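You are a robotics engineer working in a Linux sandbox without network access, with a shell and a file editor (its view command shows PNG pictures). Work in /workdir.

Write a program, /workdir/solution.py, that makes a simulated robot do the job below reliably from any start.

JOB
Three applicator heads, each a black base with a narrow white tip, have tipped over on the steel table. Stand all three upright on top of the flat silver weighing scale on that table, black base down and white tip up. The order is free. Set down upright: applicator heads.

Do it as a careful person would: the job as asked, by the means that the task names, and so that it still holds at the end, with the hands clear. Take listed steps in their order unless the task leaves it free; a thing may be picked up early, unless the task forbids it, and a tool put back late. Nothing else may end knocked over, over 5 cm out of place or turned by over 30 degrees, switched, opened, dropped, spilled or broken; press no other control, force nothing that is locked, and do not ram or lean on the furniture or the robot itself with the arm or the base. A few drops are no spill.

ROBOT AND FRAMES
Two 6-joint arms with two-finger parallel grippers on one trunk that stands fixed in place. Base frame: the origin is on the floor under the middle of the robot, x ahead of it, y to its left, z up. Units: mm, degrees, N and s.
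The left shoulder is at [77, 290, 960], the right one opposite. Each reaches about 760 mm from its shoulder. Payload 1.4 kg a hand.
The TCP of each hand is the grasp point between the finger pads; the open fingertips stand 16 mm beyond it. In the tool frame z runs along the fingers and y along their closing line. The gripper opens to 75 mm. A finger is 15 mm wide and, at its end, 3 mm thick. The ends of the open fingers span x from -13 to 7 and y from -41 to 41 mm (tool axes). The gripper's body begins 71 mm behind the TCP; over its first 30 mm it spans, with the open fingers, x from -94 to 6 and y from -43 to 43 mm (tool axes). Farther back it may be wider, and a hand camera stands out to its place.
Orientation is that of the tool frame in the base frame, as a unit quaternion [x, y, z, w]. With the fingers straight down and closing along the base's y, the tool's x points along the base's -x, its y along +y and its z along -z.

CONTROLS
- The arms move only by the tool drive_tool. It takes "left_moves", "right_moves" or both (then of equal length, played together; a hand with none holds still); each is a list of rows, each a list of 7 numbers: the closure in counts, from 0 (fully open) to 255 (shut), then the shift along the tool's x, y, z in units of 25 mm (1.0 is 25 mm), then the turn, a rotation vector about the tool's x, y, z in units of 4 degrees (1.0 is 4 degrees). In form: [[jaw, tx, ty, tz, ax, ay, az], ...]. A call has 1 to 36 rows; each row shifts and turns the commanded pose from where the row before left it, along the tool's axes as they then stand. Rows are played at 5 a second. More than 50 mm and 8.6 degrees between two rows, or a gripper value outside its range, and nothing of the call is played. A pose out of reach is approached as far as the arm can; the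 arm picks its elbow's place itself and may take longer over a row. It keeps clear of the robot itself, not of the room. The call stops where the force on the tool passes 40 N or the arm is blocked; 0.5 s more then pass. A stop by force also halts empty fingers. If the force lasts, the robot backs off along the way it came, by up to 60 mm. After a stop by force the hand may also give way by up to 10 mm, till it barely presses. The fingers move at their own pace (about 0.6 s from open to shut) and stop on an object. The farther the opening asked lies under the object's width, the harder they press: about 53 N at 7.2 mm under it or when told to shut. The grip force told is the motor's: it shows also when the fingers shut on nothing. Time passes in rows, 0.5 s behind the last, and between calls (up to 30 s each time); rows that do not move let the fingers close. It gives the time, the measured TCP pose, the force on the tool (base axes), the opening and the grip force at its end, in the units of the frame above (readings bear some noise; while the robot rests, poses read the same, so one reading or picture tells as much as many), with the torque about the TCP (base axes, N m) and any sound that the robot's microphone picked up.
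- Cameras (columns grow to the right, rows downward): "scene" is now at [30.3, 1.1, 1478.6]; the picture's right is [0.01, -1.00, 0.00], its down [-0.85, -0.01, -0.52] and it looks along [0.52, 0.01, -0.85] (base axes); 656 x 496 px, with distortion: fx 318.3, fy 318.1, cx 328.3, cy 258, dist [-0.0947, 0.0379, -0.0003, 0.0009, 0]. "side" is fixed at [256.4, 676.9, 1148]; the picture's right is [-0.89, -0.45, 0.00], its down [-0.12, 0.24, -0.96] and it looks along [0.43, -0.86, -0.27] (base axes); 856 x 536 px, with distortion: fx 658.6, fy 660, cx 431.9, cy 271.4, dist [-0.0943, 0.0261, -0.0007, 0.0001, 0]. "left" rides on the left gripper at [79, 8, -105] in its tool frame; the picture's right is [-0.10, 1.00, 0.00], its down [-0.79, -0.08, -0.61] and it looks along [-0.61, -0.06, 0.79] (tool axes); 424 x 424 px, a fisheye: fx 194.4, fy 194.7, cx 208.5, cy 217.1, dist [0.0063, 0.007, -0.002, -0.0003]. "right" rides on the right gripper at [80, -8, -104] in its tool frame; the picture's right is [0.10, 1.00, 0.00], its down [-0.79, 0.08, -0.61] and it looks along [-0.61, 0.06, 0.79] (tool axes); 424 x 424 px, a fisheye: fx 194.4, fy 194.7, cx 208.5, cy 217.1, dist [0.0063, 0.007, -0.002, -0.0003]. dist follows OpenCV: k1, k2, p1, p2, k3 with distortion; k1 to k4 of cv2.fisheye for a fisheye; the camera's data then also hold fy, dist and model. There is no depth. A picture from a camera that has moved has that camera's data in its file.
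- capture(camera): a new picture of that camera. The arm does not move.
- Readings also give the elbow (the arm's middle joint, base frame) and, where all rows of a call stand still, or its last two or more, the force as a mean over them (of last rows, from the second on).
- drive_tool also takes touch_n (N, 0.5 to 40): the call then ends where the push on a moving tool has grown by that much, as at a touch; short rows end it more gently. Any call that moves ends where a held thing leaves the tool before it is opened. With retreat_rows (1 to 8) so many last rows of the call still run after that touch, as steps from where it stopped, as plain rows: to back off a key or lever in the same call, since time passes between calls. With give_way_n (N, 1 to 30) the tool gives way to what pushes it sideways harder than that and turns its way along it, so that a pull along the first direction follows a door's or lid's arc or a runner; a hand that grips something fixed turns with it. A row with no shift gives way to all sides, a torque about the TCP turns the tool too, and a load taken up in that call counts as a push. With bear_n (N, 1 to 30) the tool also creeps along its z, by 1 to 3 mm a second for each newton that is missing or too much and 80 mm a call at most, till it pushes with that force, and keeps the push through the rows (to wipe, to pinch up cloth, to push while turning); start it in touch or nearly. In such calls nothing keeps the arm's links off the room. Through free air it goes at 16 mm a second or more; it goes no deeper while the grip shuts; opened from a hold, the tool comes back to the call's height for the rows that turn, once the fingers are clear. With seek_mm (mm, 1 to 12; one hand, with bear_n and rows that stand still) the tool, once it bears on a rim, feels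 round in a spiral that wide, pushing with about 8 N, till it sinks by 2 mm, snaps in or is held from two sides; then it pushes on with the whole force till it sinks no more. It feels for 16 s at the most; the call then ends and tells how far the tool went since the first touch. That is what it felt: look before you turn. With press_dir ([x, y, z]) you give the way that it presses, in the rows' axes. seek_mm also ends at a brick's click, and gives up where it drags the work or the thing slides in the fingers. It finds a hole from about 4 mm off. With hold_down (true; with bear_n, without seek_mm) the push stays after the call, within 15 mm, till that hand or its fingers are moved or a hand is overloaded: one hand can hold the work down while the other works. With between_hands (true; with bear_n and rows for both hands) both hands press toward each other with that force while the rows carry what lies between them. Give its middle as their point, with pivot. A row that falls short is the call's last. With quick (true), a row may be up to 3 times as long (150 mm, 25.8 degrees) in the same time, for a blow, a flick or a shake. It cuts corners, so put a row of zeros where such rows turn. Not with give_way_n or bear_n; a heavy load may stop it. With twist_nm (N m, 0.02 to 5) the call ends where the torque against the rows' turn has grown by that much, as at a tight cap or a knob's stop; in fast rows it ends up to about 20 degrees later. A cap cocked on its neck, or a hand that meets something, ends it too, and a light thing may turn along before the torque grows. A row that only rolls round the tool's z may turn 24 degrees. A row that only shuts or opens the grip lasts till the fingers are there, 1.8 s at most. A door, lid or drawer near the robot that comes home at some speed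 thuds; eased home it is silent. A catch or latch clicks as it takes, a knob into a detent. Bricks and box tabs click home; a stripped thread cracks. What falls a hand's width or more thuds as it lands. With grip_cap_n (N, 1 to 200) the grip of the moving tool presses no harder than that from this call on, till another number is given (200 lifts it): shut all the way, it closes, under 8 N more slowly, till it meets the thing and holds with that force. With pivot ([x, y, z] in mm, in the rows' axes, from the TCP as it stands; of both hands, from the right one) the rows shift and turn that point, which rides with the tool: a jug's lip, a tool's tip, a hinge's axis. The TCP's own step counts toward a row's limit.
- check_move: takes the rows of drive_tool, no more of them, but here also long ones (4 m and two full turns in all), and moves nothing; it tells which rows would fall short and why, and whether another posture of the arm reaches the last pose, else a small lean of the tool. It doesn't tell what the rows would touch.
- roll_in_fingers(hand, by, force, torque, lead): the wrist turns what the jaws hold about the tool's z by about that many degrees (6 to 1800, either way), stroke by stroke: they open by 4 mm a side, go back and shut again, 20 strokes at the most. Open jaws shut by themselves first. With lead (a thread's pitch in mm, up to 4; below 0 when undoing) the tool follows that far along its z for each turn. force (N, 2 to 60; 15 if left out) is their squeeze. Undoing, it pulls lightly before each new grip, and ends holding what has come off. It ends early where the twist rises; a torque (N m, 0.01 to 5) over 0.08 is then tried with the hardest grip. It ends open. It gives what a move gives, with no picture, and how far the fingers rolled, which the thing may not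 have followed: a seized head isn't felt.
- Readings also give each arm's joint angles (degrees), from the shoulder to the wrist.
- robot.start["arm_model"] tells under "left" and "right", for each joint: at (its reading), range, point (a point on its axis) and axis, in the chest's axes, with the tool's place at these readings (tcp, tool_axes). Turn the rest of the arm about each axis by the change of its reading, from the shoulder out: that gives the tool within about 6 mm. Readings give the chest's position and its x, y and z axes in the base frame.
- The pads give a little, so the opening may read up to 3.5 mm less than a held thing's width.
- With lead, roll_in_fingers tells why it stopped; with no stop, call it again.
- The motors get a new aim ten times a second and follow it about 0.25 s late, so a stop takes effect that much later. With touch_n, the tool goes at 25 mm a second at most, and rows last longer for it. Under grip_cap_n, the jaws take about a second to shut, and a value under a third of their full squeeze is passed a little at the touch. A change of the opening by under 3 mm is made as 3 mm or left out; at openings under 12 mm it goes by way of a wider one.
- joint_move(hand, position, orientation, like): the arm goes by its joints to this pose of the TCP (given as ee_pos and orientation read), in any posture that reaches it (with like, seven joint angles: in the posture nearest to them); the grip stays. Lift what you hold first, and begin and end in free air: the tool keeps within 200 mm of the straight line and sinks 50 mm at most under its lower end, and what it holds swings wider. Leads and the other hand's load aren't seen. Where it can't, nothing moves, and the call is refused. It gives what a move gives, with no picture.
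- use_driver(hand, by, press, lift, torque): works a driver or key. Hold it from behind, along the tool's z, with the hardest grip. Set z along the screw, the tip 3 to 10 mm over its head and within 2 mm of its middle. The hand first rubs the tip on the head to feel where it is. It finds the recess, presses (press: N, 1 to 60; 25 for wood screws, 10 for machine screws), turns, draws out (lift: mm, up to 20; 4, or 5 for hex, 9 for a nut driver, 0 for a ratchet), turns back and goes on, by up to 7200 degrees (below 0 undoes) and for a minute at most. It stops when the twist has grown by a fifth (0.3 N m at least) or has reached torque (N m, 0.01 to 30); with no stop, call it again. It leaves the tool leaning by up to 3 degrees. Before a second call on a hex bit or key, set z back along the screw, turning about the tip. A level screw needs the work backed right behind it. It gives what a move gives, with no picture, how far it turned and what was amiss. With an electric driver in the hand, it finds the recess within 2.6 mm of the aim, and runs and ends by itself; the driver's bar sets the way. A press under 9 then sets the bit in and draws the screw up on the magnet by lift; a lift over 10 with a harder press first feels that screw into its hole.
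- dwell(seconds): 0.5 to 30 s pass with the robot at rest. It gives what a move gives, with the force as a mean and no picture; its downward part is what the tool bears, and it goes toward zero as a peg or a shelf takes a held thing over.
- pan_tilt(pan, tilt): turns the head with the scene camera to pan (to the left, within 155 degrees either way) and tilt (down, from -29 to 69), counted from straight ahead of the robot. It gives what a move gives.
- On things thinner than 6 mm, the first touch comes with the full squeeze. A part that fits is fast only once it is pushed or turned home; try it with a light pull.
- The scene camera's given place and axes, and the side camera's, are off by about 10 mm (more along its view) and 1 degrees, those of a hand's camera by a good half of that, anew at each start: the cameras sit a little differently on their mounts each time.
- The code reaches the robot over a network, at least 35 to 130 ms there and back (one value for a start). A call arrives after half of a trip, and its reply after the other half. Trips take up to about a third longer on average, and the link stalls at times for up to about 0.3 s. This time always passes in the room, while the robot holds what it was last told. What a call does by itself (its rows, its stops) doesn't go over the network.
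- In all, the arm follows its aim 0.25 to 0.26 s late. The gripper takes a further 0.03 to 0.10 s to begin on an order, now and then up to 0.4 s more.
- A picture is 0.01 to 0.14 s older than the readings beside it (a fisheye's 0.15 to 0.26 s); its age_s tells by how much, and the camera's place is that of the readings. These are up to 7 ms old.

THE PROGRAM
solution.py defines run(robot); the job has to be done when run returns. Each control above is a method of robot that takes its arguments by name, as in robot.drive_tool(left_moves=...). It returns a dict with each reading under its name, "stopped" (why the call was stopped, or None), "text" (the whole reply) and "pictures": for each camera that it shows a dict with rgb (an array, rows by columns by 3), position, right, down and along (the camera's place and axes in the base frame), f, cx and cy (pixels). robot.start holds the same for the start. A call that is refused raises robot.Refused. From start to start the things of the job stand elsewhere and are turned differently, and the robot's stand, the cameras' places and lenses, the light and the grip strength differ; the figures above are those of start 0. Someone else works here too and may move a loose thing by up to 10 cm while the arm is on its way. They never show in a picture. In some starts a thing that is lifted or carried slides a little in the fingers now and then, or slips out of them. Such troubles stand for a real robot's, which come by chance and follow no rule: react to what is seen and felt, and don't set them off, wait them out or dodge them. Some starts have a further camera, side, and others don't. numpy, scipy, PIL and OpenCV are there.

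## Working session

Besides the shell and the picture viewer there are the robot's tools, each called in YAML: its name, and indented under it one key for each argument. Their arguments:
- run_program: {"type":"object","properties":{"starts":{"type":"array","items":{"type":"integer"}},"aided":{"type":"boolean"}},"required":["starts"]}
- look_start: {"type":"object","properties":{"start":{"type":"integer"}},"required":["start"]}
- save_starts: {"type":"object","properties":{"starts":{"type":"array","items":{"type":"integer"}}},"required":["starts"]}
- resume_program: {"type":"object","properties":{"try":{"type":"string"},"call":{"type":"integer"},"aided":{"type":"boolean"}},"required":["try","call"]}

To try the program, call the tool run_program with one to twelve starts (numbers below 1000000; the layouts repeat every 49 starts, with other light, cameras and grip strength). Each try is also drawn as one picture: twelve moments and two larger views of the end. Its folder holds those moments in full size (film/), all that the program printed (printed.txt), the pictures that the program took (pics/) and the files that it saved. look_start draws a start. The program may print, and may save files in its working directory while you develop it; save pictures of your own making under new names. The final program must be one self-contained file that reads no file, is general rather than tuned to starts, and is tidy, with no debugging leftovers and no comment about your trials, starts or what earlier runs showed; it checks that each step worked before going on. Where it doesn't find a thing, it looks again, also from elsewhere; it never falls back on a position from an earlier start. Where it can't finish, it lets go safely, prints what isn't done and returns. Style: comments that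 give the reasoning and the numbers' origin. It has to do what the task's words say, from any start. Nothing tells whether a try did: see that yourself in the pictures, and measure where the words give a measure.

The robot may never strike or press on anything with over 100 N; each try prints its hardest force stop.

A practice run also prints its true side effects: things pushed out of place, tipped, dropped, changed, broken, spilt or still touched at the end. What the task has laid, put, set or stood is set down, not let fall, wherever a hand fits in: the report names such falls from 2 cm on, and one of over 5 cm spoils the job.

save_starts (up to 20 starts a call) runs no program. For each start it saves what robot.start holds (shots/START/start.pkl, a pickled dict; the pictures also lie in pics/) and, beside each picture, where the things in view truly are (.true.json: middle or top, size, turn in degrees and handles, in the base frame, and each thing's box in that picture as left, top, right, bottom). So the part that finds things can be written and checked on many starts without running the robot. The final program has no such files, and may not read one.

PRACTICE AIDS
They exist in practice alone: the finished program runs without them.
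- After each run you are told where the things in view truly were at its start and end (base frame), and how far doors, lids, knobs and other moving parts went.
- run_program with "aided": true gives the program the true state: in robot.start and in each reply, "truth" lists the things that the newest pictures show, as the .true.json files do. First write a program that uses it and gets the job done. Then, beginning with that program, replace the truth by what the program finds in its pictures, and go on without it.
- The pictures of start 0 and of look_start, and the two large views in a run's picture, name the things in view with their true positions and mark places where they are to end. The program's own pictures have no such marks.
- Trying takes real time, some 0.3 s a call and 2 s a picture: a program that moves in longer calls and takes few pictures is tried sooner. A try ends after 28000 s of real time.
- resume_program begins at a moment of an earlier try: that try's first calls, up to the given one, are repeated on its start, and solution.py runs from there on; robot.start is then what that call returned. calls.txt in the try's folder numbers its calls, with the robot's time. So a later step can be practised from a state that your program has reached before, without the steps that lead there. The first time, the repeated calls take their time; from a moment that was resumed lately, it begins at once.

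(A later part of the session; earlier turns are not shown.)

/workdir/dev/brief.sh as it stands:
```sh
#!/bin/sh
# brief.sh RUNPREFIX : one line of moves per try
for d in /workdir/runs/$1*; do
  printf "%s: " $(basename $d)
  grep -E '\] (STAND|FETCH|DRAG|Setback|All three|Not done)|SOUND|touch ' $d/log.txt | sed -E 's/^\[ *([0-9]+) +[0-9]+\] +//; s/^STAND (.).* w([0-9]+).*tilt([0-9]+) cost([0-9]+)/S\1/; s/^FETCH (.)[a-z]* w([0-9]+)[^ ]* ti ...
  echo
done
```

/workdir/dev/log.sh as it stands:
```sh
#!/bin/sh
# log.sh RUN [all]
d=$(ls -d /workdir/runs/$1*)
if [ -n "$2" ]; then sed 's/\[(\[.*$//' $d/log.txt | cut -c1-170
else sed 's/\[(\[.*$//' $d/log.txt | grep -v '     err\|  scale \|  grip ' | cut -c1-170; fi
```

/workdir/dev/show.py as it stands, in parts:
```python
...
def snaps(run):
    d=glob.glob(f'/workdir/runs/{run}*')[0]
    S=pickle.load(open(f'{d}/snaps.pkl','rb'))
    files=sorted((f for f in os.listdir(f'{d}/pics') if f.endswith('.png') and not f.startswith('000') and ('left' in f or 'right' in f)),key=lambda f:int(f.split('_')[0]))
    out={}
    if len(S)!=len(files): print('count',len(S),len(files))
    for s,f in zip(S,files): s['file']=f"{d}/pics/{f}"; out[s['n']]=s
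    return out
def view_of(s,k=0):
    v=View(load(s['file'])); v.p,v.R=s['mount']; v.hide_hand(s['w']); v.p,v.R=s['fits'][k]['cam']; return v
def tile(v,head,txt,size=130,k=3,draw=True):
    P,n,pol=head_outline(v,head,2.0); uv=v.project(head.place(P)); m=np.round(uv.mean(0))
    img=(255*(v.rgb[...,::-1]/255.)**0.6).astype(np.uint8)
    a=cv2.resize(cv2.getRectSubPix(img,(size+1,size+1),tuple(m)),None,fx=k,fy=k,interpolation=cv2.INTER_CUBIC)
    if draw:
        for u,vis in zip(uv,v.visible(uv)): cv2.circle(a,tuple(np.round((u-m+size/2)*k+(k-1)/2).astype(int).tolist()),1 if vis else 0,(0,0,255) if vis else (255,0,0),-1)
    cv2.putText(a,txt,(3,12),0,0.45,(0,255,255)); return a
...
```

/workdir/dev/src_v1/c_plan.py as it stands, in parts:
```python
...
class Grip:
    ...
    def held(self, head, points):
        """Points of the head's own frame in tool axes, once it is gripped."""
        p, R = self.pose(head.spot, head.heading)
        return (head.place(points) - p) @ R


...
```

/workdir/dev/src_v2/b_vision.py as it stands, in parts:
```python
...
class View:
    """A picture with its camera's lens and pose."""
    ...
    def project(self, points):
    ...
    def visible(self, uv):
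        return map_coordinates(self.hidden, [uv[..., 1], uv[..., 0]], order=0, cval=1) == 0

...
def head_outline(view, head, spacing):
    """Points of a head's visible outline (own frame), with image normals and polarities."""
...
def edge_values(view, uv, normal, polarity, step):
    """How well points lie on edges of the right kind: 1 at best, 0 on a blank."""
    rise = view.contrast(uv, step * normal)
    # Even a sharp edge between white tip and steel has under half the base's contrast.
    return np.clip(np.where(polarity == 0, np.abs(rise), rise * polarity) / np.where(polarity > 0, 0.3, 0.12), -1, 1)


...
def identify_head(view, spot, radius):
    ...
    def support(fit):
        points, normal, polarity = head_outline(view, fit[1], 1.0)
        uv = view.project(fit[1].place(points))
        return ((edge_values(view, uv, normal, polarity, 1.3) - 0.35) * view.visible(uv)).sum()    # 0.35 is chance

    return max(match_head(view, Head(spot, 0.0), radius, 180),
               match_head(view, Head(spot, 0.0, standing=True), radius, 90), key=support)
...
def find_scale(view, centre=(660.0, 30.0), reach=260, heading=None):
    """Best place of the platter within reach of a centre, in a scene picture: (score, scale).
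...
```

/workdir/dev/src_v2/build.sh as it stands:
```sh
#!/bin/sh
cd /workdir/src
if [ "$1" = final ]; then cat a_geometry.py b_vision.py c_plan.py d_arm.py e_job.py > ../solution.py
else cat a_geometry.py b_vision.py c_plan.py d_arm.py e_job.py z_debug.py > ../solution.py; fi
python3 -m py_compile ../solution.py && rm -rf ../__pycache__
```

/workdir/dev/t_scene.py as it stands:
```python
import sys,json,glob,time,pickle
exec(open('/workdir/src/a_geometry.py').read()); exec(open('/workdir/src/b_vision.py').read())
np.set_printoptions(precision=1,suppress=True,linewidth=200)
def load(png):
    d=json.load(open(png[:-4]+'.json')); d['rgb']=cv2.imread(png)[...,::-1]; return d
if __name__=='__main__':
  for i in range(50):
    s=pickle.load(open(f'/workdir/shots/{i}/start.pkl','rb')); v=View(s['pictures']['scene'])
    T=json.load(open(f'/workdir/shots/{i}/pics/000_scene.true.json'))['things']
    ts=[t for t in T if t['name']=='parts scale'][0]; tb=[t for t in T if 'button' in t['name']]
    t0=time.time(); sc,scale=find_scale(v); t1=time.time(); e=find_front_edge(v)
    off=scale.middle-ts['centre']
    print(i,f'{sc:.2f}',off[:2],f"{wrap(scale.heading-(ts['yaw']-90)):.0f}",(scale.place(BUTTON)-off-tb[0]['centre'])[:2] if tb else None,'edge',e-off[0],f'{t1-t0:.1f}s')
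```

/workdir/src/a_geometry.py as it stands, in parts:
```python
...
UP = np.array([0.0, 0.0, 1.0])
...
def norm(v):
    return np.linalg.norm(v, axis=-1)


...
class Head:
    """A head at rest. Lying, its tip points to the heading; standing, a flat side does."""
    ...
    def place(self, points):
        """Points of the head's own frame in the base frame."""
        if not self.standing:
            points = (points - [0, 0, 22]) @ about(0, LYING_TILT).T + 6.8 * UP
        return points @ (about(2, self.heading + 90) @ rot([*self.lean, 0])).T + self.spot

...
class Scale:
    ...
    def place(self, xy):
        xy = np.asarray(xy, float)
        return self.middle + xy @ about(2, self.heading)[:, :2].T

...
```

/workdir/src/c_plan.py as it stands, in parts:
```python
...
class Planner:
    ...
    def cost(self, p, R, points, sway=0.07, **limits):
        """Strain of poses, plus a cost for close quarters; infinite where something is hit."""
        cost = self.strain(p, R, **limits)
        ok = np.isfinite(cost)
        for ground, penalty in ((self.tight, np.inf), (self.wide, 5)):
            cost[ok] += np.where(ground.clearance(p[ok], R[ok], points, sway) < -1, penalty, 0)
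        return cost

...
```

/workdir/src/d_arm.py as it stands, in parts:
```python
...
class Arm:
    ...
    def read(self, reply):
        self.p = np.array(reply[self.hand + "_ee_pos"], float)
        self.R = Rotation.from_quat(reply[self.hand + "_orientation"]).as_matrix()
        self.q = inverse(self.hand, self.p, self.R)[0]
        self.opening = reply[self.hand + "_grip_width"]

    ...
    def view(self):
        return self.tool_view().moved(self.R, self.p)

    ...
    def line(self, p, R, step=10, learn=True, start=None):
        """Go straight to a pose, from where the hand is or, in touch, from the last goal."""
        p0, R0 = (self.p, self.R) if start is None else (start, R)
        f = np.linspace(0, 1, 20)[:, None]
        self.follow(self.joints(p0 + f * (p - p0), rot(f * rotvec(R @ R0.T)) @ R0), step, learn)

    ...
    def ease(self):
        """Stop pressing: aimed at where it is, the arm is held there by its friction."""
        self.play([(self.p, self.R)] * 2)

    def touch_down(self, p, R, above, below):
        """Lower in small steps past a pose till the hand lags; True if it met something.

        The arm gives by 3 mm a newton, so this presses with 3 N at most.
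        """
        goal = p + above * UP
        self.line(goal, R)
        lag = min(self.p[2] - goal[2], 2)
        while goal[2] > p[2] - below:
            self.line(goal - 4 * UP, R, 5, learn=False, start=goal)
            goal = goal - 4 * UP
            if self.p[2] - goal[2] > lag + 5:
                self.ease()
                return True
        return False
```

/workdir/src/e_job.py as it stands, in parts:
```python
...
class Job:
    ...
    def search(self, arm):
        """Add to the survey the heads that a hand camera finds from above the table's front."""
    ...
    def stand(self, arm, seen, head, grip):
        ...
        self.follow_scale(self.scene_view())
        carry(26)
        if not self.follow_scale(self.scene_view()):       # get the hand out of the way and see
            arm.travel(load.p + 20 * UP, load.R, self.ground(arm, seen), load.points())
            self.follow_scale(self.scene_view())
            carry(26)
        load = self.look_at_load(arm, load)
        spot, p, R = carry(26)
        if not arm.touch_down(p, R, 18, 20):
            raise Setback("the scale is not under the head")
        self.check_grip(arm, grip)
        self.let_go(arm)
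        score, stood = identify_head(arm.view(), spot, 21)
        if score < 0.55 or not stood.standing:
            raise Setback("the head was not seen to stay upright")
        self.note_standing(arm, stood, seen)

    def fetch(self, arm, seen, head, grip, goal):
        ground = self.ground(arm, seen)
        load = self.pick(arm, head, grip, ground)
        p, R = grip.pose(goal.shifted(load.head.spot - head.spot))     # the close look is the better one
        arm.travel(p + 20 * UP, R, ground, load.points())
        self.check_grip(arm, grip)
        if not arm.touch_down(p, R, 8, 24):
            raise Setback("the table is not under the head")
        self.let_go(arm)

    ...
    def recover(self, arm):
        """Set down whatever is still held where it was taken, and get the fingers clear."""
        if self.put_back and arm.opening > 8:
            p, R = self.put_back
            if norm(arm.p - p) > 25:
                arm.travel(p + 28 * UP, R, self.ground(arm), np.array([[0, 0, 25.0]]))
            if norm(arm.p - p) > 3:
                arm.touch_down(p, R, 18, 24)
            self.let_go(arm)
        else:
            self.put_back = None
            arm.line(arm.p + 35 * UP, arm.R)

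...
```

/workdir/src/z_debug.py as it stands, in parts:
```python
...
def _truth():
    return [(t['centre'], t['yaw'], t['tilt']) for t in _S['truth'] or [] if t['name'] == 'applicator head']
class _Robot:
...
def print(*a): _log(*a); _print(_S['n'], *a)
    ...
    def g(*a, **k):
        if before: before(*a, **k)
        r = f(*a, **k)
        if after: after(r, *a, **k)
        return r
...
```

View /tmp/m.png

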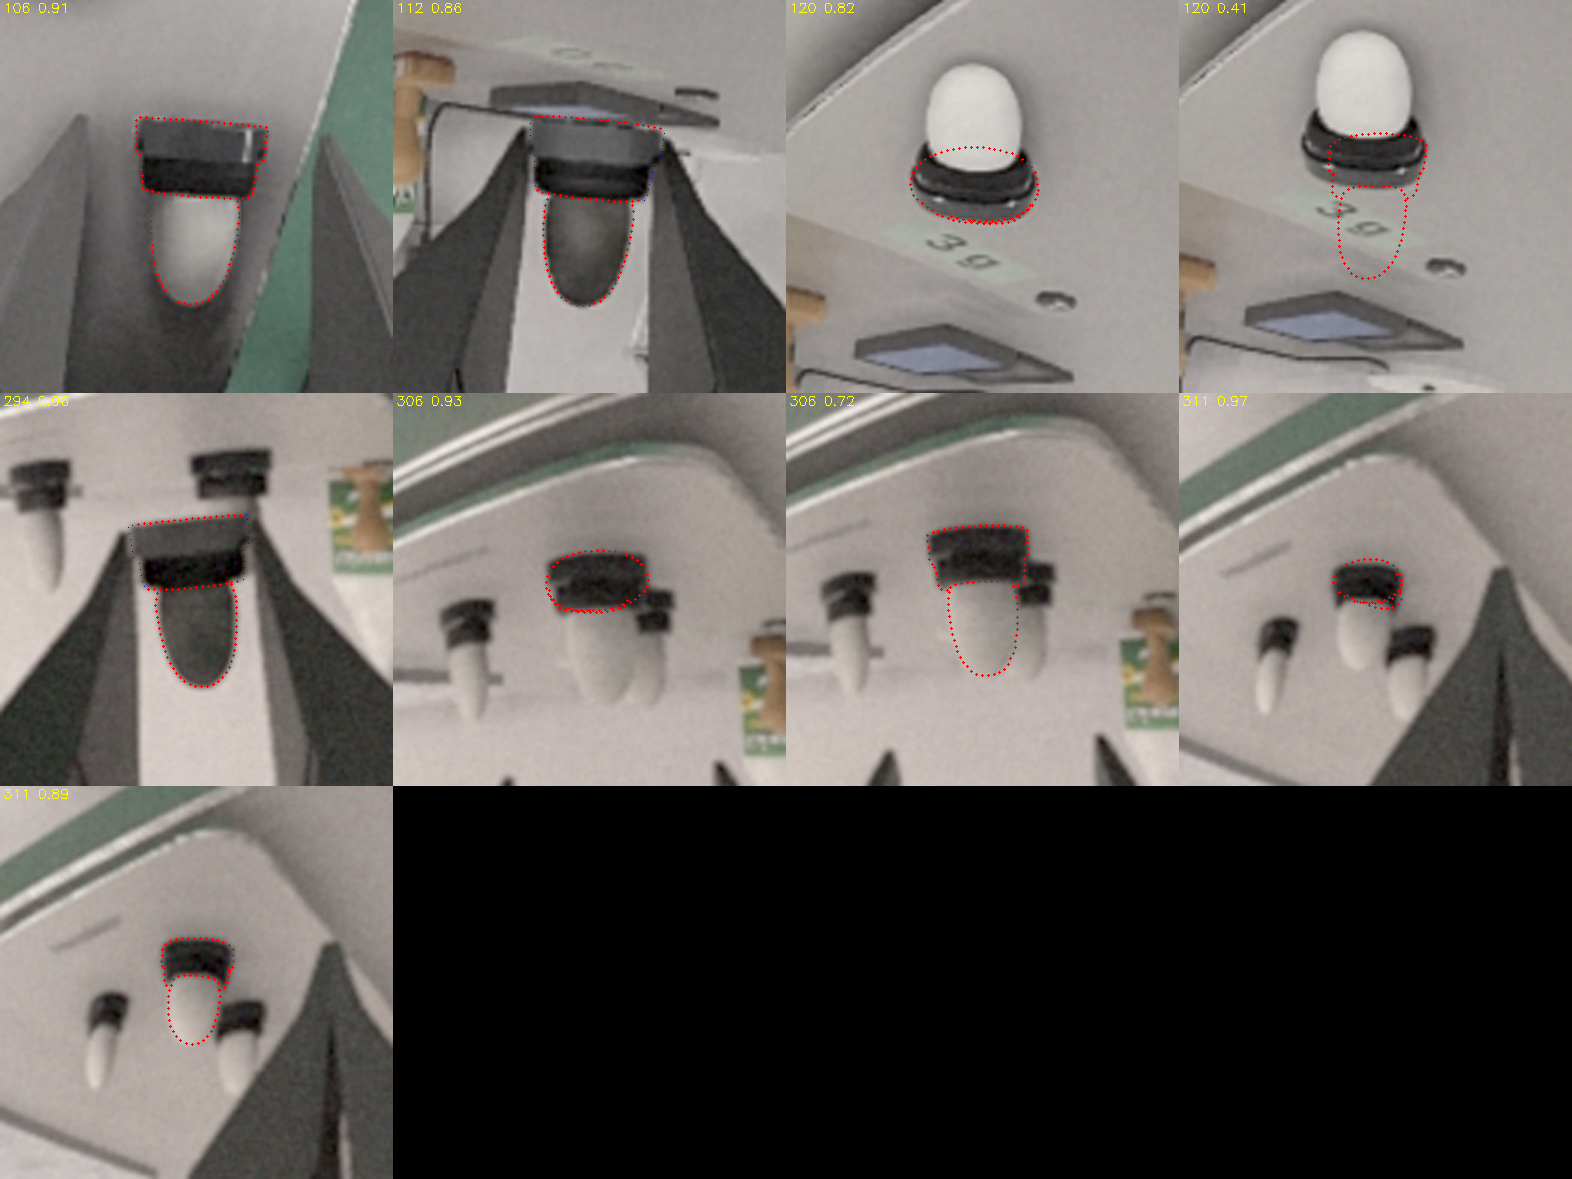

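```bash
cd /workdir/dev; cat > rel.py <<'E'
import re,glob,sys,numpy as np
for d in sorted(glob.glob(f'/workdir/runs/{sys.argv[1]}*')):
    L=open(d+'/log.txt').read().split('\n'); out=[]; zs=[]; held=None
    for l in L:
        m=re.search(r'err \[([^\]]*)\].* at \[([^\]]*)\]',l)
        if m: e=float(m[1].split()[2]); z=float(m[2].split()[2]); zs.append((z,e))
        m=re.search(r'fit .*?(\[\(\[.*)',l)
        if m:
            T=eval(m[1]); h=[t for t in T if t[0][2]>845]
            if h: held=(h[0],zs[-1][0])
        if 'touch' in l and held:
            out.append(f"{held[0][0][2]-(held[1]-zs[-1][0])-840:.0f}/t{held[0][2]} last{[round(zs[-k-1][0]-zs[-k][0],1) for k in (2,1)]}e{zs[-1][1]:.0f}"); held=None
    print(d[-9:],' | '.join(out))
E
python3 rel.py 011
cat > t9.py <<'E'
from show import *
def vals(view,head):
    P,n,pol=head_outline(view,head,1.0); uv=view.project(head.place(P)); vis=view.visible(uv)
    v=[edge_values(view,uv+k*n,n,pol,1.3) for k in (0,-4,4)]
    return v,vis,pol
rows=[]
for d in sorted(glob.glob('/workdir/runs/0*')):
    r=d.split('/')[-1]
    if int(r[:3])<9 or r[:3]=='010': continue
    for n,s in snaps(r).items():
        if len(s['fits'])!=2 or not s['truth']: continue
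        T=[t for t in s['truth'] if t['name']=='applicator head']; g=s['fits'][0]['guess'][0]
        t=min(T,key=lambda t:norm(np.array(t['centre'][:2])-g[:2])); st=t['tilt']<20
        sc=[]
        for k in (0,1):
            v,vis,pol=vals(view_of(s,k),Head(*s['fits'][k]['head']))
            sc.append([((v[0]-0.35)*vis).sum(),((v[0]-(v[1]+v[2])/2)*vis).sum(),((v[0]-np.where(pol>0,0.35,0.15))*vis).sum(),((v[0]-np.maximum(v[1],v[2]))*vis).sum(),((np.sqrt(np.abs(v[0]))*np.sign(v[0])-0.4)*vis).sum()])
        sc=np.array(sc); rows.append((r,n,st,(sc[1]-sc[0])/(np.abs(sc[1])+np.abs(sc[0]))))
np.set_printoptions(precision=2)
for st in (True,False):
    M=np.array([r[3] for r in rows if r[2]==st]); M.sort(0); print(st,len(M)); print(M[:4] if st else M[-4:])
E
python3 t9.py
```

```text
start1031 3/t13 last[0.5, 1.7]e-0 | 2/t11 last[0.2, -0.1]e6 | 2/t7 last[0.6, 0.0]e7
start1032 14/t7 last[0.3, 2.3]e2 | -2/t8 last[0.3, 0.3]e8 | 1/t4 last[0.3, 0.3]e8 | -1/t3 last[0.3, 0.3]e7
start1037 1/t11 last[0.5, 0.1]e8 | 1/t5 last[0.4, -0.1]e9 | 2/t6 last[3.8, 0.2]e4
start1041 8/t1 last[4.4, 1.2]e3 | 3/t5 last[0.2, 0.3]e5 | 1/t12 last[0.1, 0.3]e10
start1043 4/t3 last[6.5, 0.3]e-2 | 2/t6 last[0.1, 0.4]e8 | 1/t7 last[1.8, 0.8]e4
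start1071 0/t6 last[1.8, 1.2]e4 | 1/t4 last[0.3, 0.0]e10 | -0/t9 last[0.7, 0.2]e8
True 29
[[-0.04  0.08  0.08  0.11  0.03]
 [ 0.04  0.13  0.13  0.13  0.08]
 [ 0.08  0.14  0.14  0.14  0.11]
 [ 0.08  0.16  0.16  0.14  0.12]]
False 90
[[-0.46 -0.22 -0.35 -0.33 -0.34]
 [-0.45 -0.22 -0.34 -0.33 -0.33]
 [-0.42 -0.2  -0.34 -0.33 -0.33]
 [-0.37 -0.15 -0.3  -0.29 -0.29]]
```

```bash
cd /workdir; python3 - <<'E'
p='/workdir/src/d_arm.py'; s=open(p).read()
a=s.index('    def touch_down')
s=s[:a]+'''    def touch_down(self, p, R, above, below):
        """Lower in small steps past a pose till the hand stays behind; True if it met something.

        Friction alone can hold it for a step, but not for two with the goal well below it.
        The arm gives by 3 mm a newton, so this presses with some 4 N.
        """
        goal = p + above * UP
        self.line(goal, R)
        heights = [np.inf, self.p[2]]
        while goal[2] > p[2] - below:
            self.line(goal - 4 * UP, R, 5, learn=False, start=goal)
            goal = goal - 4 * UP
            heights.append(self.p[2])
            if self.p[2] - goal[2] > (5 if heights[-3] - heights[-1] < 2 else 11):
                self.ease()
                return True
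        return False


'''
open(p,'w').write(s)
p='/workdir/src/b_vision.py'; s=open(p).read()
s=s.replace('''        uv = view.project(fit[1].place(points))
        return ((edge_values(view, uv, normal, polarity, 1.3) - 0.35) * view.visible(uv)).sum()    # 0.35 is chance
''','''        uv = view.project(fit[1].place(points))
        chance = np.where(polarity > 0, 0.35, 0.15)     # what a fit finds on things that are no head
        return ((edge_values(view, uv, normal, polarity, 1.3) - chance) * view.visible(uv)).sum()
''')
open(p,'w').write(s)
p='/workdir/src/e_job.py'; s=open(p).read()
s=s.replace("touch_down(p, R, 18, 20)","touch_down(p, R, 18, 26)").replace("touch_down(p, R, 8, 24)","touch_down(p, R, 10, 28)").replace("touch_down(p, R, 18, 24)","touch_down(p, R, 18, 28)")
open(p,'w').write(s)
E
src/build.sh
```

```text
(no output)
```

run_program:
  starts: [1082,1083,1084,1085,1087,1088,1089,1091]
  aided: true

```text
start 1082: the program ran to its end; ended at 303 s after 167 calls; force stops 0; side effects: none; picture: runs/012_start1082/film.png
truly, at the start (base frame, mm): applicator head middle [600.0, -182.0, 807.0], turned 0.0 degrees; parts scale middle [669.0, -4.0, 809.0], turned 87.0 degrees; applicator head middle [630.0, 138.0, 807.0], turned 0.0 degrees; applicator head middle [700.0, -182.0, 807.0], turned 0.0 degrees
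truly, at the end (base frame, mm): applicator head middle [669.0, -22.0, 840.0], turned 111.0 degrees; parts scale middle [669.0, -4.0, 809.0], turned 87.0 degrees; applicator head middle [680.0, 42.0, 840.0], turned 72.0 degrees; applicator head middle [620.0, -25.0, 840.0], turned 99.0 degrees; empty tray middle [706.0, -530.0, 807.0], turned -90.0 degrees
truly, parts that move: parts scale tare button slides from 0 (shut) to 2 (open) mm: -0 at the start, -0 to -0 on the way, -0 at the end; spray bottle trigger turns from 0 (shut) to 20 (open) degrees: -0 at the start, -0 to -0 on the way, -0 at the end; inspection lamp switch slides from 0 (shut) to 2 (open) mm: -0 at the start, -0 to -0 on the way, -0 at the end
167 Not done: 1 of the 3 heads could not be stood upright on the scale.

start 1083: the program ran to its end; ended at 323 s after 177 calls; force stops 0; side effects: none; picture: runs/012_start1083/film.png
truly, at the start (base frame, mm): applicator head middle [600.0, -82.0, 807.0], turned 0.0 degrees; parts scale middle [574.0, 85.0, 809.0], turned 89.0 degrees; applicator head middle [630.0, 238.0, 807.0], turned 0.0 degrees; applicator head middle [700.0, -82.0, 807.0], turned 0.0 degrees; parts scale tare button middle [661.0, 138.0, 819.0], slid to -0.0 (shut 0.0, open 2.0)
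truly, at the end (base frame, mm): applicator head middle [583.0, 109.0, 840.0], turned 102.0 degrees; parts scale middle [574.0, 85.0, 809.0], turned 89.0 degrees; applicator head middle [521.0, 123.0, 840.0], turned 66.0 degrees; applicator head middle [549.0, 48.0, 840.0], turned 131.0 degrees; empty tray middle [706.0, -430.0, 807.0], turned -90.0 degrees
truly, parts that move: parts scale tare button slides from 0 (shut) to 2 (open) mm: -0 at the start, -0 to -0 on the way, -0 at the end; spray bottle trigger turns from 0 (shut) to 20 (open) degrees: -0 at the start, -0 to -0 on the way, -0 at the end; inspection lamp switch slides from 0 (shut) to 2 (open) mm: -0 at the start, -0 to -0 on the way, -0 at the end
177 All three heads stand upright on the scale.

start 1084: the program ran to its end; ended at 318 s after 174 calls; force stops 0; side effects: none; picture: runs/012_start1084/film.png
truly, at the start (base frame, mm): applicator head middle [600.0, -82.0, 807.0], turned 0.0 degrees; parts scale middle [587.0, 84.0, 809.0], turned -74.0 degrees; applicator head middle [630.0, 238.0, 807.0], turned 0.0 degrees; applicator head middle [700.0, -82.0, 807.0], turned 0.0 degrees; parts scale tare button middle [519.0, 8.0, 819.0], slid to -0.0 (shut 0.0, open 2.0)
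truly, at the end (base frame, mm): applicator head middle [596.0, 85.0, 840.0], turned 116.0 degrees; parts scale middle [587.0, 84.0, 809.0], turned -74.0 degrees; applicator head middle [524.0, 99.0, 840.0], turned 68.0 degrees; applicator head middle [556.0, 38.0, 840.0], turned 128.0 degrees; empty tray middle [706.0, -430.0, 807.0], turned -90.0 degrees
truly, parts that move: parts scale tare button slides from 0 (shut) to 2 (open) mm: -0 at the start, -0 to -0 on the way, -0 at the end; spray bottle trigger turns from 0 (shut) to 20 (open) degrees: -0 at the start, -0 to -0 on the way, -0 at the end; inspection lamp switch slides from 0 (shut) to 2 (open) mm: -0 at the start, -0 to -0 on the way, -0 at the end
174 All three heads stand upright on the scale.

start 1085: the program ran to its end; ended at 320 s after 184 calls; force stops 0; side effects: none; picture: runs/012_start1085/film.png
truly, at the start (base frame, mm): applicator head middle [600.0, -82.0, 807.0], turned 0.0 degrees; parts scale middle [644.0, 77.0, 809.0], turned -84.0 degrees; applicator head middle [630.0, 238.0, 807.0], turned 0.0 degrees; applicator head middle [700.0, -82.0, 807.0], turned 0.0 degrees; parts scale tare button middle [564.0, 14.0, 819.0], slid to -0.0 (shut 0.0, open 2.0)
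truly, at the end (base frame, mm): applicator head middle [645.0, 52.0, 840.0], turned 127.0 degrees; parts scale middle [644.0, 77.0, 809.0], turned -84.0 degrees; applicator head middle [701.0, 128.0, 840.0], turned 52.0 degrees; applicator head middle [589.0, 85.0, 840.0], turned 94.0 degrees; empty tray middle [706.0, -430.0, 807.0], turned -90.0 degrees
truly, parts that move: parts scale tare button slides from 0 (shut) to 2 (open) mm: -0 at the start, -0 to -0 on the way, -0 at the end; spray bottle trigger turns from 0 (shut) to 20 (open) degrees: -0 at the start, -0 to -0 on the way, -0 at the end; inspection lamp switch slides from 0 (shut) to 2 (open) mm: -0 at the start, -0 to -0 on the way, -0 at the end
184 All three heads stand upright on the scale.

start 1087: the program ran to its end; ended at 351 s after 181 calls; force stops 0; side effects: none; picture: runs/012_start1087/film.png
truly, at the start (base frame, mm): applicator head middle [600.0, -132.0, 807.0], turned 0.0 degrees; parts scale middle [619.0, 44.0, 809.0], turned -99.0 degrees; applicator head middle [630.0, 188.0, 807.0], turned 0.0 degrees; applicator head middle [700.0, -132.0, 807.0], turned 0.0 degrees; parts scale tare button middle [525.0, 4.0, 819.0], slid to -0.0 (shut 0.0, open 2.0)
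truly, at the end (base frame, mm): applicator head middle [656.0, 4.0, 840.0], turned 123.0 degrees; parts scale middle [619.0, 44.0, 809.0], turned -99.0 degrees; applicator head middle [655.0, 64.0, 840.0], turned 29.0 degrees; applicator head middle [604.0, 11.0, 840.0], turned 88.0 degrees; empty tray middle [706.0, -480.0, 807.0], turned -90.0 degrees
truly, parts that move: parts scale tare button slides from 0 (shut) to 2 (open) mm: -0 at the start, -0 to -0 on the way, -0 at the end; spray bottle trigger turns from 0 (shut) to 20 (open) degrees: -0 at the start, -0 to -0 on the way, -0 at the end; inspection lamp switch slides from 0 (shut) to 2 (open) mm: -0 at the start, -0 to -0 on the way, -0 at the end
181 All three heads stand upright on the scale.

start 1088: the program ran to its end; ended at 321 s after 177 calls; force stops 0; side effects: none; picture: runs/012_start1088/film.png
truly, at the start (base frame, mm): applicator head middle [600.0, -82.0, 807.0], turned 0.0 degrees; parts scale middle [568.0, 86.0, 809.0], turned 94.0 degrees; applicator head middle [630.0, 238.0, 807.0], turned 0.0 degrees; applicator head middle [700.0, -82.0, 807.0], turned 0.0 degrees; parts scale tare button middle [650.0, 147.0, 819.0], slid to -0.0 (shut 0.0, open 2.0)
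truly, at the end (base frame, mm): applicator head middle [576.0, 119.0, 840.0], turned 99.0 degrees; parts scale middle [568.0, 86.0, 809.0], turned 94.0 degrees; applicator head middle [520.0, 115.0, 840.0], turned 70.0 degrees; applicator head middle [553.0, 66.0, 840.0], turned 126.0 degrees; empty tray middle [706.0, -430.0, 807.0], turned -90.0 degrees
truly, parts that move: parts scale tare button slides from 0 (shut) to 2 (open) mm: -0 at the start, -0 to -0 on the way, -0 at the end; spray bottle trigger turns from 0 (shut) to 20 (open) degrees: -0 at the start, -0 to -0 on the way, -0 at the end; inspection lamp switch slides from 0 (shut) to 2 (open) mm: -0 at the start, -0 to -0 on the way, -0 at the end
177 All three heads stand upright on the scale.

start 1089: the program ran to its end; ended at 646 s after 303 calls; force stops 0; side effects: none; picture: runs/012_start1089/film.png
truly, at the start (base frame, mm): applicator head middle [600.0, -82.0, 807.0], turned 0.0 degrees; parts scale middle [634.0, 75.0, 809.0], turned 101.0 degrees; applicator head middle [630.0, 238.0, 807.0], turned 0.0 degrees; applicator head middle [700.0, -82.0, 807.0], turned 0.0 degrees
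truly, at the end (base frame, mm): applicator head middle [598.0, 115.0, 840.0], turned 105.0 degrees; parts scale middle [634.0, 75.0, 809.0], turned 102.0 degrees; applicator head middle [554.0, 109.0, 840.0], turned 75.0 degrees; applicator head middle [605.0, 42.0, 840.0], turned 98.0 degrees; empty tray middle [706.0, -430.0, 807.0], turned -90.0 degrees
truly, parts that move: parts scale tare button slides from 0 (shut) to 2 (open) mm: -0 at the start, -0 to -0 on the way, -0 at the end; spray bottle trigger turns from 0 (shut) to 20 (open) degrees: -0 at the start, -0 to -0 on the way, -0 at the end; inspection lamp switch slides from 0 (shut) to 2 (open) mm: -0 at the start, -0 to -0 on the way, -0 at the end
206 Setback: the hand camera does not find the head.
303 Not done: 1 of the 3 heads could not be stood upright on the scale.

start 1091: the program ran to its end; ended at 312 s after 174 calls; force stops 0; side effects: none; picture: runs/012_start1091/film.png
truly, at the start (base frame, mm): applicator head middle [600.0, -82.0, 807.0], turned 0.0 degrees; parts scale middle [624.0, 105.0, 809.0], turned -92.0 degrees; applicator head middle [630.0, 238.0, 807.0], turned 0.0 degrees; applicator head middle [700.0, -82.0, 807.0], turned 0.0 degrees; parts scale tare button middle [536.0, 53.0, 819.0], slid to -0.0 (shut 0.0, open 2.0)
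truly, at the end (base frame, mm): applicator head middle [640.0, 71.0, 840.0], turned 118.0 degrees; parts scale middle [624.0, 105.0, 809.0], turned -92.0 degrees; applicator head middle [688.0, 140.0, 840.0], turned 51.0 degrees; applicator head middle [581.0, 78.0, 840.0], turned 116.0 degrees; empty tray middle [706.0, -430.0, 807.0], turned -90.0 degrees
truly, parts that move: parts scale tare button slides from 0 (shut) to 2 (open) mm: -0 at the start, -0 to -0 on the way, -0 at the end; spray bottle trigger turns from 0 (shut) to 20 (open) degrees: -0 at the start, -0 to -0 on the way, -0 at the end; inspection lamp switch slides from 0 (shut) to 2 (open) mm: -0 at the start, -0 to -0 on the way, -0 at the end
174 All three heads stand upright on the scale.
```

```bash
cd /workdir; dev/brief.sh 012; python3 dev/rel.py 012 | sed 's/ last\[[^]]*\]//g'; dev/log.sh 012_start1082 | tail -8; echo; dev/log.sh 012_start1089 | grep -v ' fit \|in place\|  spot' | tail -42
```

```text
012_start1082: Fr43t31 (2) Sr (4) Dr48 Sr (5) Fl43t34 (0) Sl (14) Not done: 1 of the 3 heads could not be stood upright on the scale. 
012_start1083: Fr43t34 (0) Sr (9) Dr54 Fr43t26 (1) Sr (10) Fl43t34 (1) Sl (-0) OK 
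012_start1084: Fr43t34 (2) Sr (8) Dr54 Fr30t40 (2) Sr (9) Fl43t31 (2) Sl (-2) OK 
012_start1085: Fr43t34 (1) Sr (6) Dr54 Fr43t26 (2) Sr (7) Fl43t34 (0) Sl (8) OK 
012_start1087: Fr43t31 (1) Sr (12) Dr48 Fr30t25 (3) Sr (12) Fl43t34 (0) Sl (4) OK 
012_start1088: Fr43t34 (0) Sr (4) Dr54 Fr43t31 (-0) Sr (2) Fl43t34 (2) Sl (3) OK 
012_start1089: Fr43t34 (-0) Sr (7) Dr54 Fr43t31 (0) Sr (0) Fl43t34 (5) Sl (-2) <the hand camera does not find the head.> Not done: 1 of the 3 heads could not be stood upright on the scale. 
012_start1091: Fr43t34 (2) Sr (8) Dr54 Fr30t40 (4) Sr (10) Fl43t34 (2) Sl (7) OK 
start1082 0/t10e9 | 0/t10e6 | 2/t14e12
start1083 1/t8e7 | 1/t10e7 | -1/t3e9
start1084 1/t8e6 | 2/t6e7 | -2/t3e7
start1085 0/t10e12 | -0/t3e8 | 3/t8e6
start1087 1/t13e5 | 0/t7e6 | -1/t7e10
start1088 5/t13e13 | -1/t8e7 | -1/t4e9
start1089 -3/t18e7 | -3/t17e5 | 2/t10e6
start1091 2/t5e10 | 1/t7e8 | 0/t9e8
[160   283]    fit 0.86 [683.3  29.5 842.7] h-17 STANDING d [ 7.7 -2.1 17.4] lean [-1.9  0.5] 
[162   289] SURVEY edge 492.0 ['[630.6  -9.4 818. ] h8 STANDING DONE', '[695.4  58.7 818. ] h-17 STANDING DONE', '[657.  -9. 818.] h-173'] 
[164   298]    fit 0.99 [697.3  -8.5 802.4] h22 d [37.6 10.  -7.3] lean [4.4 0. ] 
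[164   298]    fit 0.92 [622.  -22.8 815.3] h7 STANDING d [-37.7  -4.3   5.6] lean [ 1.7 -1. ] 
[165   298]   inspected right [622.  -22.8 815.3] h7 STANDING offset [ 2.8 -9.4 -8.3]
[167   303] SURVEY edge 492.0 ['[630.6  -9.6 818. ] h14 STANDING DONE', '[695.4  58.7 818. ] h-17 STANDING DONE', '[657.  -9. 818.] h-172'] 
[167   303] Not done: 1 of the 3 heads could not be stood upright on the scale.
[167   303] end

[  7    16] FETCH right w43.7 tilt34 cost13 -> [523.5 -68.  810.5] h-82
[ 24    40]    touch True [ 3.3  1.3 -0.7]
[ 28    48] SURVEY edge 482.0 ['[692.8 -83.9 800. ] h-90', '[512.7 -80.  800. ] h-82', '[629.8 237.1 800. ] h-89'] 
[ 31    54]   inspected right [524.8 -67.8 809.6] h-80 offset [12.1 12.2  9.6]
[ 31    54] STAND right w30.6 tilt32 cost3
[ 52    90]    touch True [1.8 2.3 7.3]
[ 57   100] SURVEY edge 482.0 ['[692.6 -84.  800. ] h-90', '[629.7 237.  800. ] h-89', '[594.6 113.4 818. ] h17 STANDING DONE'] 
[ 60   107]   inspected right [706.7 -74.2 817.1] h-89 offset [14.1  9.8 17.1]
[ 60   107] DRAG right w0.0 tilt54 cost0 [-141.7  -23.1   -0. ]
[ 69   130] SURVEY edge 482.0 ['[629.7 237.  800. ] h-89', '[ 562.7 -120.4  800. ] h-64', '[594.7 113.4 818. ] h18 STANDING DONE'] 
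[ 72   136]   inspected right [ 577.3 -110.2  809.6] h-61 offset [14.6 10.2  9.6]
[ 72   136] FETCH right w43.7 tilt31 cost11 -> [524.6 -68.  809.6] h-82
[ 89   160]    touch True [1.5 0.3 0. ]
[ 93   168] SURVEY edge 482.0 ['[515.1 -82.7 800. ] h-82', '[629.8 237.  800. ] h-89', '[594.8 113.4 818. ] h18 STANDING DONE'] 
[ 96   174]   inspected right [525.4 -72.9 811. ] h-80 offset [10.3  9.7 11. ]
[ 96   174] STAND right w30.6 tilt32 cost3
[118   211]    touch True [0.1 0.9 0.4]
[123   221] SURVEY edge 482.0 ['[629.7 237.  800. ] h-89', '[594.7 113.5 818. ] h18 STANDING DONE', '[600.9  39.8 818. ] h11 STANDING DONE'] 
[126   228]   inspected left [644.9 232.7 803.4] h-84 offset [15.2 -4.3  3.4]
[126   228] FETCH left w43.7 tilt34 cost13 -> [580.2 296.  803.4] h-112
[141   250]    touch True [2.9 0.4 5.4]
[145   257] SURVEY edge 482.0 ['[571.2 301.7 800. ] h-116', '[594.8 113.5 818. ] h18 STANDING DONE', '[600.9  39.8 818. ] h11 STANDING DONE'] 
[148   263]   inspected left [583.9 299.2 803.3] h-109 offset [12.7 -2.5  3.3]
[148   263] STAND left w30.6 tilt35 cost0
[173   302]    touch True [ 3.3 -0.8 -2.6]
[190   343] SURVEY edge 482.0 ['[572.7 110.6 818. ] h-172', '[601.1  39.6 818. ] h12 STANDING DONE'] 
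[193   352]   inspected left [559.6 102.8 820. ] h-9 STANDING offset [12.7 -2.5  3.3]
[204   376] SURVEY edge 482.0 ['[572.9 110.7 818. ] h-172', '[601.   39.6 818. ] h11 STANDING DONE', '[ 620.5 -275.7  780.7] h-73'] 
[206   386] Setback: the hand camera does not find the head.
[221   424] SURVEY edge 482.0 ['[572.7 111.2 818. ] h-173', '[601.   39.8 818. ] h9 STANDING DONE'] 
[224   431]   inspected left [560.  102.3 820.2] h-10 STANDING offset [12.7 -2.5  3.3]
[238   467] SURVEY edge 482.0 ['[572.6 110.8 818. ] h-173', '[601.2  39.7 818. ] h9 STANDING DONE'] 
[241   476]   inspected left [559.7 102.6 820. ] h-9 STANDING offset [12.7 -2.5  3.3]
[255   513] SURVEY edge 482.0 ['[572.5 110.9 818. ] h-173', '[601.2  39.5 818. ] h12 STANDING DONE'] 
[258   520]   inspected left [559.8 102.9 820.6] h-9 STANDING offset [12.7 -2.5  3.3]
[272   558] SURVEY edge 480.0 ['[572.3 110.9 818. ] h-173', '[601.3  39.7 818. ] h10 STANDING DONE'] 
[275   568]   inspected right [555.  125.4 832.3] h-14 STANDING offset [10.3  9.7 11. ]
[286   594] SURVEY edge 482.0 ['[572.6 111.  818. ] h-173', '[600.8  39.7 818. ] h10 STANDING DONE', '[ 618.6 -275.8  780.9] h-73'] 
[289   606]   inspected right [599.5 133.2 835.2] h15 STANDING offset [10.3  9.7 11. ]
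[303   646] SURVEY edge 482.0 ['[595.1 113.5 818. ] h8 STANDING DONE', '[601.2  39.7 818. ] h3 STANDING DONE'] 
[303   646] Not done: 1 of the 3 heads could not be stood upright on the scale.
[303   646] end
```

```bash
cd /workdir/dev; cat > crop.py <<'E'
from t_scene import *
ims=[]
for run in sys.argv[1:]:
    d=glob.glob(f'/workdir/runs/{run}*')[0]
    f=sorted(glob.glob(d+'/pics/*scene.png'),key=lambda f:int(f.split('/')[-1].split('_')[0]))[-1]
    v=View(load(f)); sc=find_scale(v)[1]; m=v.project(sc.middle)
    ims.append(cv2.resize(cv2.getRectSubPix(np.ascontiguousarray(v.rgb[...,::-1]),(100,90),tuple(m)),None,fx=6,fy=6,interpolation=cv2.INTER_CUBIC))
cv2.imwrite('/tmp/m.png',np.hstack(ims))
E
python3 crop.py 012_start1082 012_start1089
```

```text
(no output)
```

View /tmp/m.png

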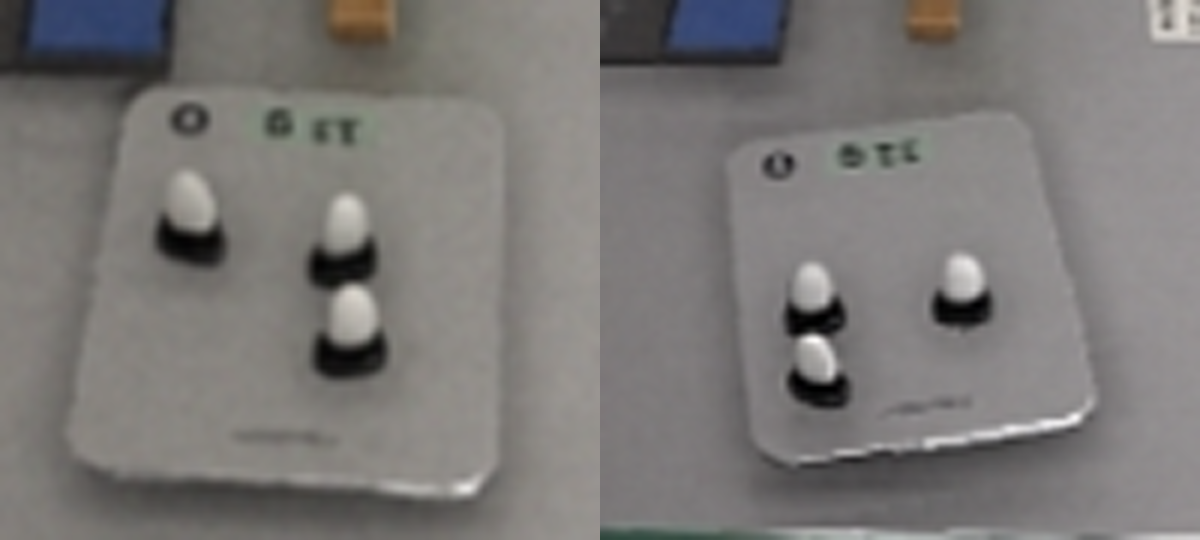

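```bash
cd /workdir/dev; cat > lean.py <<'E'
import re,glob,sys,numpy as np
for d in sorted(sum((glob.glob(f'/workdir/runs/{a}*') for a in sys.argv[1:]),[])):
    L=open(d+'/log.txt').read().split('\n'); out=[]; held=None
    for i,l in enumerate(L):
        m=re.search(r'STAND (.).*cost(\d+)',l)
        if m: hand,c=m[1],m[2]
        m=re.search(r'spot .* tilt(\d+) of (\d+)',l)
        if m: prev=(int(m[1]),int(m[2])) ; 
        if m and held: out.append(f"{hand} c{c} true{held[0]:2d} plan{prev[1]-held[1]:3d} then{prev[1]-prev[0]:3d} @{prev[0]}"); held=None
        m=re.search(r'fit .*?(\[\(\[.*)',l)
        if m:
            T=eval(m[1]); h=[t for t in T if t[0][2]>845]
            if h: held=(h[0][2],prev[0])
    print(d[-4:],' | '.join(out))
E
python3 lean.py 011 012; python3 - <<'E'
import pickle,glob
S=pickle.load(open(glob.glob('/workdir/runs/012_start1089*')[0]+'/snaps.pkl','rb'))
for s in S:
    h=[t for t in s['truth'] if t['name']=='applicator head' and t['centre'][2]>845]
    if h: print(h[0]); break
E
```

```text
1031 r c0 true13 plan  9 then  9 @55 | r c0 true11 plan  6 then  9 @55 | l c0 true 7 plan  9 then  9 @55
1032 r c0 true 7 plan 10 then  9 @57 | r c3 true 8 plan  8 then  3 @62 | r c0 true 4 plan  3 then  3 @59 | l c0 true 3 plan  3 then  3 @58
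1037 r c0 true11 plan 10 then  9 @56 | r c0 true 5 plan  4 then  3 @61 | l c0 true 6 plan  6 then  9 @55
1041 r c4 true 1 plan  6 then  6 @56 | r c4 true 5 plan  6 then  6 @57 | l c0 true12 plan 11 then 12 @54
1043 r c0 true 3 plan  4 then  6 @56 | r c8 true 6 plan  6 then  6 @62 | l c0 true 7 plan  4 then  3 @63
1071 r c0 true 6 plan  2 then  3 @57 | r c0 true 4 plan  2 then  3 @58 | l c4 true 9 plan  4 then  3 @60
1082 r c0 true10 plan 10 then  9 @55 | r c3 true10 plan 10 then  9 @58 | l c0 true14 plan  9 then  9 @56
1083 r c3 true 8 plan  4 then  3 @65 | r c3 true10 plan  3 then  3 @64 | l c0 true 3 plan  3 then  3 @59
1084 r c0 true 8 plan  7 then  6 @57 | r c0 true 6 plan  3 then  3 @60 | l c0 true 3 plan  4 then  3 @60
1085 r c0 true10 plan  9 then  9 @56 | r c4 true 3 plan  4 then  3 @63 | l c0 true 8 plan 10 then  9 @56
1087 r c0 true13 plan 10 then  9 @55 | r c0 true 7 plan  4 then  3 @61 | l c0 true 7 plan 10 then  9 @55
1088 r c0 true13 plan  3 then  6 @59 | r c0 true 8 plan  6 then  3 @65 | l c0 true 4 plan  4 then  3 @60
1089 r c3 true18 plan 13 then  3 @66 | r c3 true17 plan 21 then  3 @74 | l c0 true10 plan  3 then  3 @58
1091 r c0 true 5 plan  6 then  9 @54 | r c0 true 7 plan  5 then  3 @61 | l c0 true 9 plan  6 then  6 @56
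{'name': 'applicator head', 'centre': [641.0, 57.0, 865.0], 'size': [31.0, 18.0, 44.0], 'yaw': 126.0, 'tilt': 18, 'foot_top_z': [840.0, 890.0]}
```

```bash
cd /workdir; grep -E '^\[ *(9[6-9]|10[0-9]|11[0-9]|12[01]) ' runs/012_start1089/log.txt | grep -v ' scale ' | sed -E 's/\(\[(630.0, 238|700.0, -82)[^)]*\),? ?//g' | cut -c1-200; cd dev; python3 show.py 012_start1089 38 45 103 110
```

```text
[ 96   174]   inspected right [525.4 -72.9 811. ] h-80 offset [10.3  9.7 11. ]
[ 96   174] STAND right w30.6 tilt32 cost3
[ 96   174]   spot [646.2  48.3 829. ] az31 tilt56 of 68 inset50
[ 97   180]      err [ 1.8 -2.1 -1.3] [-0.   0.1 -0.4] at [526.  -68.7 877.5] D486 w55.9 F [4.9 0.5 1. ]
[ 98   180]    fit 0.91 [527.2 -78.1 805.9] h-82 d [ 1.7 -5.1 -5.1] lean [ 1.2 -0.1] [([598.0, 115.0, 840.0], 105.0, 0), ([522.0, -83.0, 807.0], 8.0, 99)]
[ 99   182]      err [0.7 0.3 2.3] [ 0.  -0.2  0.2] at [526.9 -71.4 848. ] D479 w55.9 F [ 0.4  0.1 -0.2]
[100   182]    fit 0.86 [525.3 -80.1 806.7] h-81 d [-1.8 -2.1  0.8] lean [ 1.3 -0.3] [([598.0, 115.0, 840.0], 105.0, 0), ([522.0, -83.0, 807.0], 8.0, 99)]
[101   184]      err [-0.4  0.6 -0.8] [ 0.  -0.   0.1] at [523.9 -73.1 830.7] D474 w55.9 F [0.9 0.6 1.2]
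[102   185]      err [ 0.3 -0.2  3.7] [ 0.2 -0.5 -0.1] at [524.6 -73.9 826.2] D472 w55.9 F [-1.3  0.5  2.7]
[103   185]    fit 0.91 [523.8 -81.2 806.9] h-82 d [-1.6 -1.   0.2] lean [ 1.5 -0.2] [([598.0, 115.0, 840.0], 105.0, 0), ([522.0, -83.0, 807.0], 8.0, 99)]
[103   185]   in place, miss [-0.6  1.9  1.5]
[104   189]    grip 0 -> 30.6
[105   191]      err [-1.8  0.2 -6.7] [-0.2  0.8  0.1] at [524.1 -73.7 836.8] D474 w30.6 F [ 4.3  1.3 -2.2]
[106   191]   spot [646.2  48.3 829. ] az31 tilt56 of 68 inset50
[107   198]      err [-1.9  1.1  0. ] [-0.   0.1 -0. ] at [636.3  48.5 871.6] D487 w30.6 F [-5.6 -3.3  1.7]
[109   198]    fit 0.84 [525.6 -78.4 819.5] h-83 d [ 1.8  2.8 12.6] lean [11.   1.3] [([598.0, 115.0, 840.0], 105.0, 0), ([650.0, 47.0, 863.0], 124.0, 17)]
[109   198]   spot [585.4  46.6 829. ] az3 tilt74 of 77 inset50
[110   201]      err [0.  1.5 4.9] [ 0.7 -0.6  0.1] at [588.9  48.5 877.3] D420 w30.6 F [-0.1 -0.5  2.5]
[111   202]      err [ 0.5 -1.6  1.6] [-0.  -0.1  0. ] at [589.4  45.4 866. ] D420 w30.6 F [-1.7 -3.1  1.4]
[112   204]      err [-0.7 -0.8 -0.6] [-0.3  0.2 -0. ] at [588.2  46.2 859.8] D420 w30.6 F [-0.9 -1.   2.9]
[113   205]      err [-0.5 -0.6  0.2] [-0.2  0.1  0. ] at [588.4  46.4 856.6] D420 w30.6 F [-0.7 -0.3  3. ]
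[114   206]      err [-0.1 -1.  -0.1] [-0.2  0.1  0. ] at [588.8  46.  852.3] D420 w30.6 F [-0.5 -1.2  2.1]
[115   208]      err [-0.6 -0.8 -0.9] [-0.3  0.1 -0.2] at [588.3  46.2 847.5] D420 w30.6 F [-1.9 -2.   2.1]
[116   209]      err [-0.2 -0.5  1.6] [-0.  -0.  -0.1] at [588.7  46.5 846. ] D420 w30.6 F [-1.4 -1.9  1.3]
[117   210]      err [0.1 0.7 5.3] [ 0.3 -0.3 -0.2] at [589.   47.7 845.7] D420 w30.6 F [-3.9 -3.6  2.7]
[118   211]    touch True [0.1 0.9 0.4]
[119   213]    grip 51 -> 50.6
[120   215]      err [ -0.5  -0.8 -11. ] [-0.8  0.6  0.3] at [559.7  45.3 889. ] D401 w50.6 F [ 5.7  5.  -3. ]
[121   215]    fit 0.89 [620.2  49.7 833.5] h-9 d [34.8  3.   4.5] lean [ 2.2 -0.6] [([598.0, 115.0, 840.0], 105.0, 0), ([605.0, 42.0, 840.0], 98.0, 0)]
[121   215]    fit 0.87 [600.8  52.7 836. ] h0 STANDING d [15.4  6.1  7. ] lean [-0. -2.] [([598.0, 115.0, 840.0], 105.0, 0), ([605.0, 42.0, 840.0], 98.0, 0)]Traceback (most recent call last):
  File "/workdir/dev/show.py", line 26, in <module>
    s=S[n]
      ~^^^
KeyError: 45
```

```bash
cd /workdir/dev; python3 show.py 012_start1089 103 109; python3 - <<'E'
import cv2,sys
sys.argv=['']
exec(open('show.py').read().split("if __name__")[0])
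S=snaps('012_start1089'); a=cv2.imread('/tmp/m.png')[:393,:786]
s=S[109]; b=tile(view_of(s),Head(*S[103]['fits'][0]['head']),'old')
cv2.imwrite('/tmp/m.png',np.hstack([a,b]))
E
```

```text
(no output)
```

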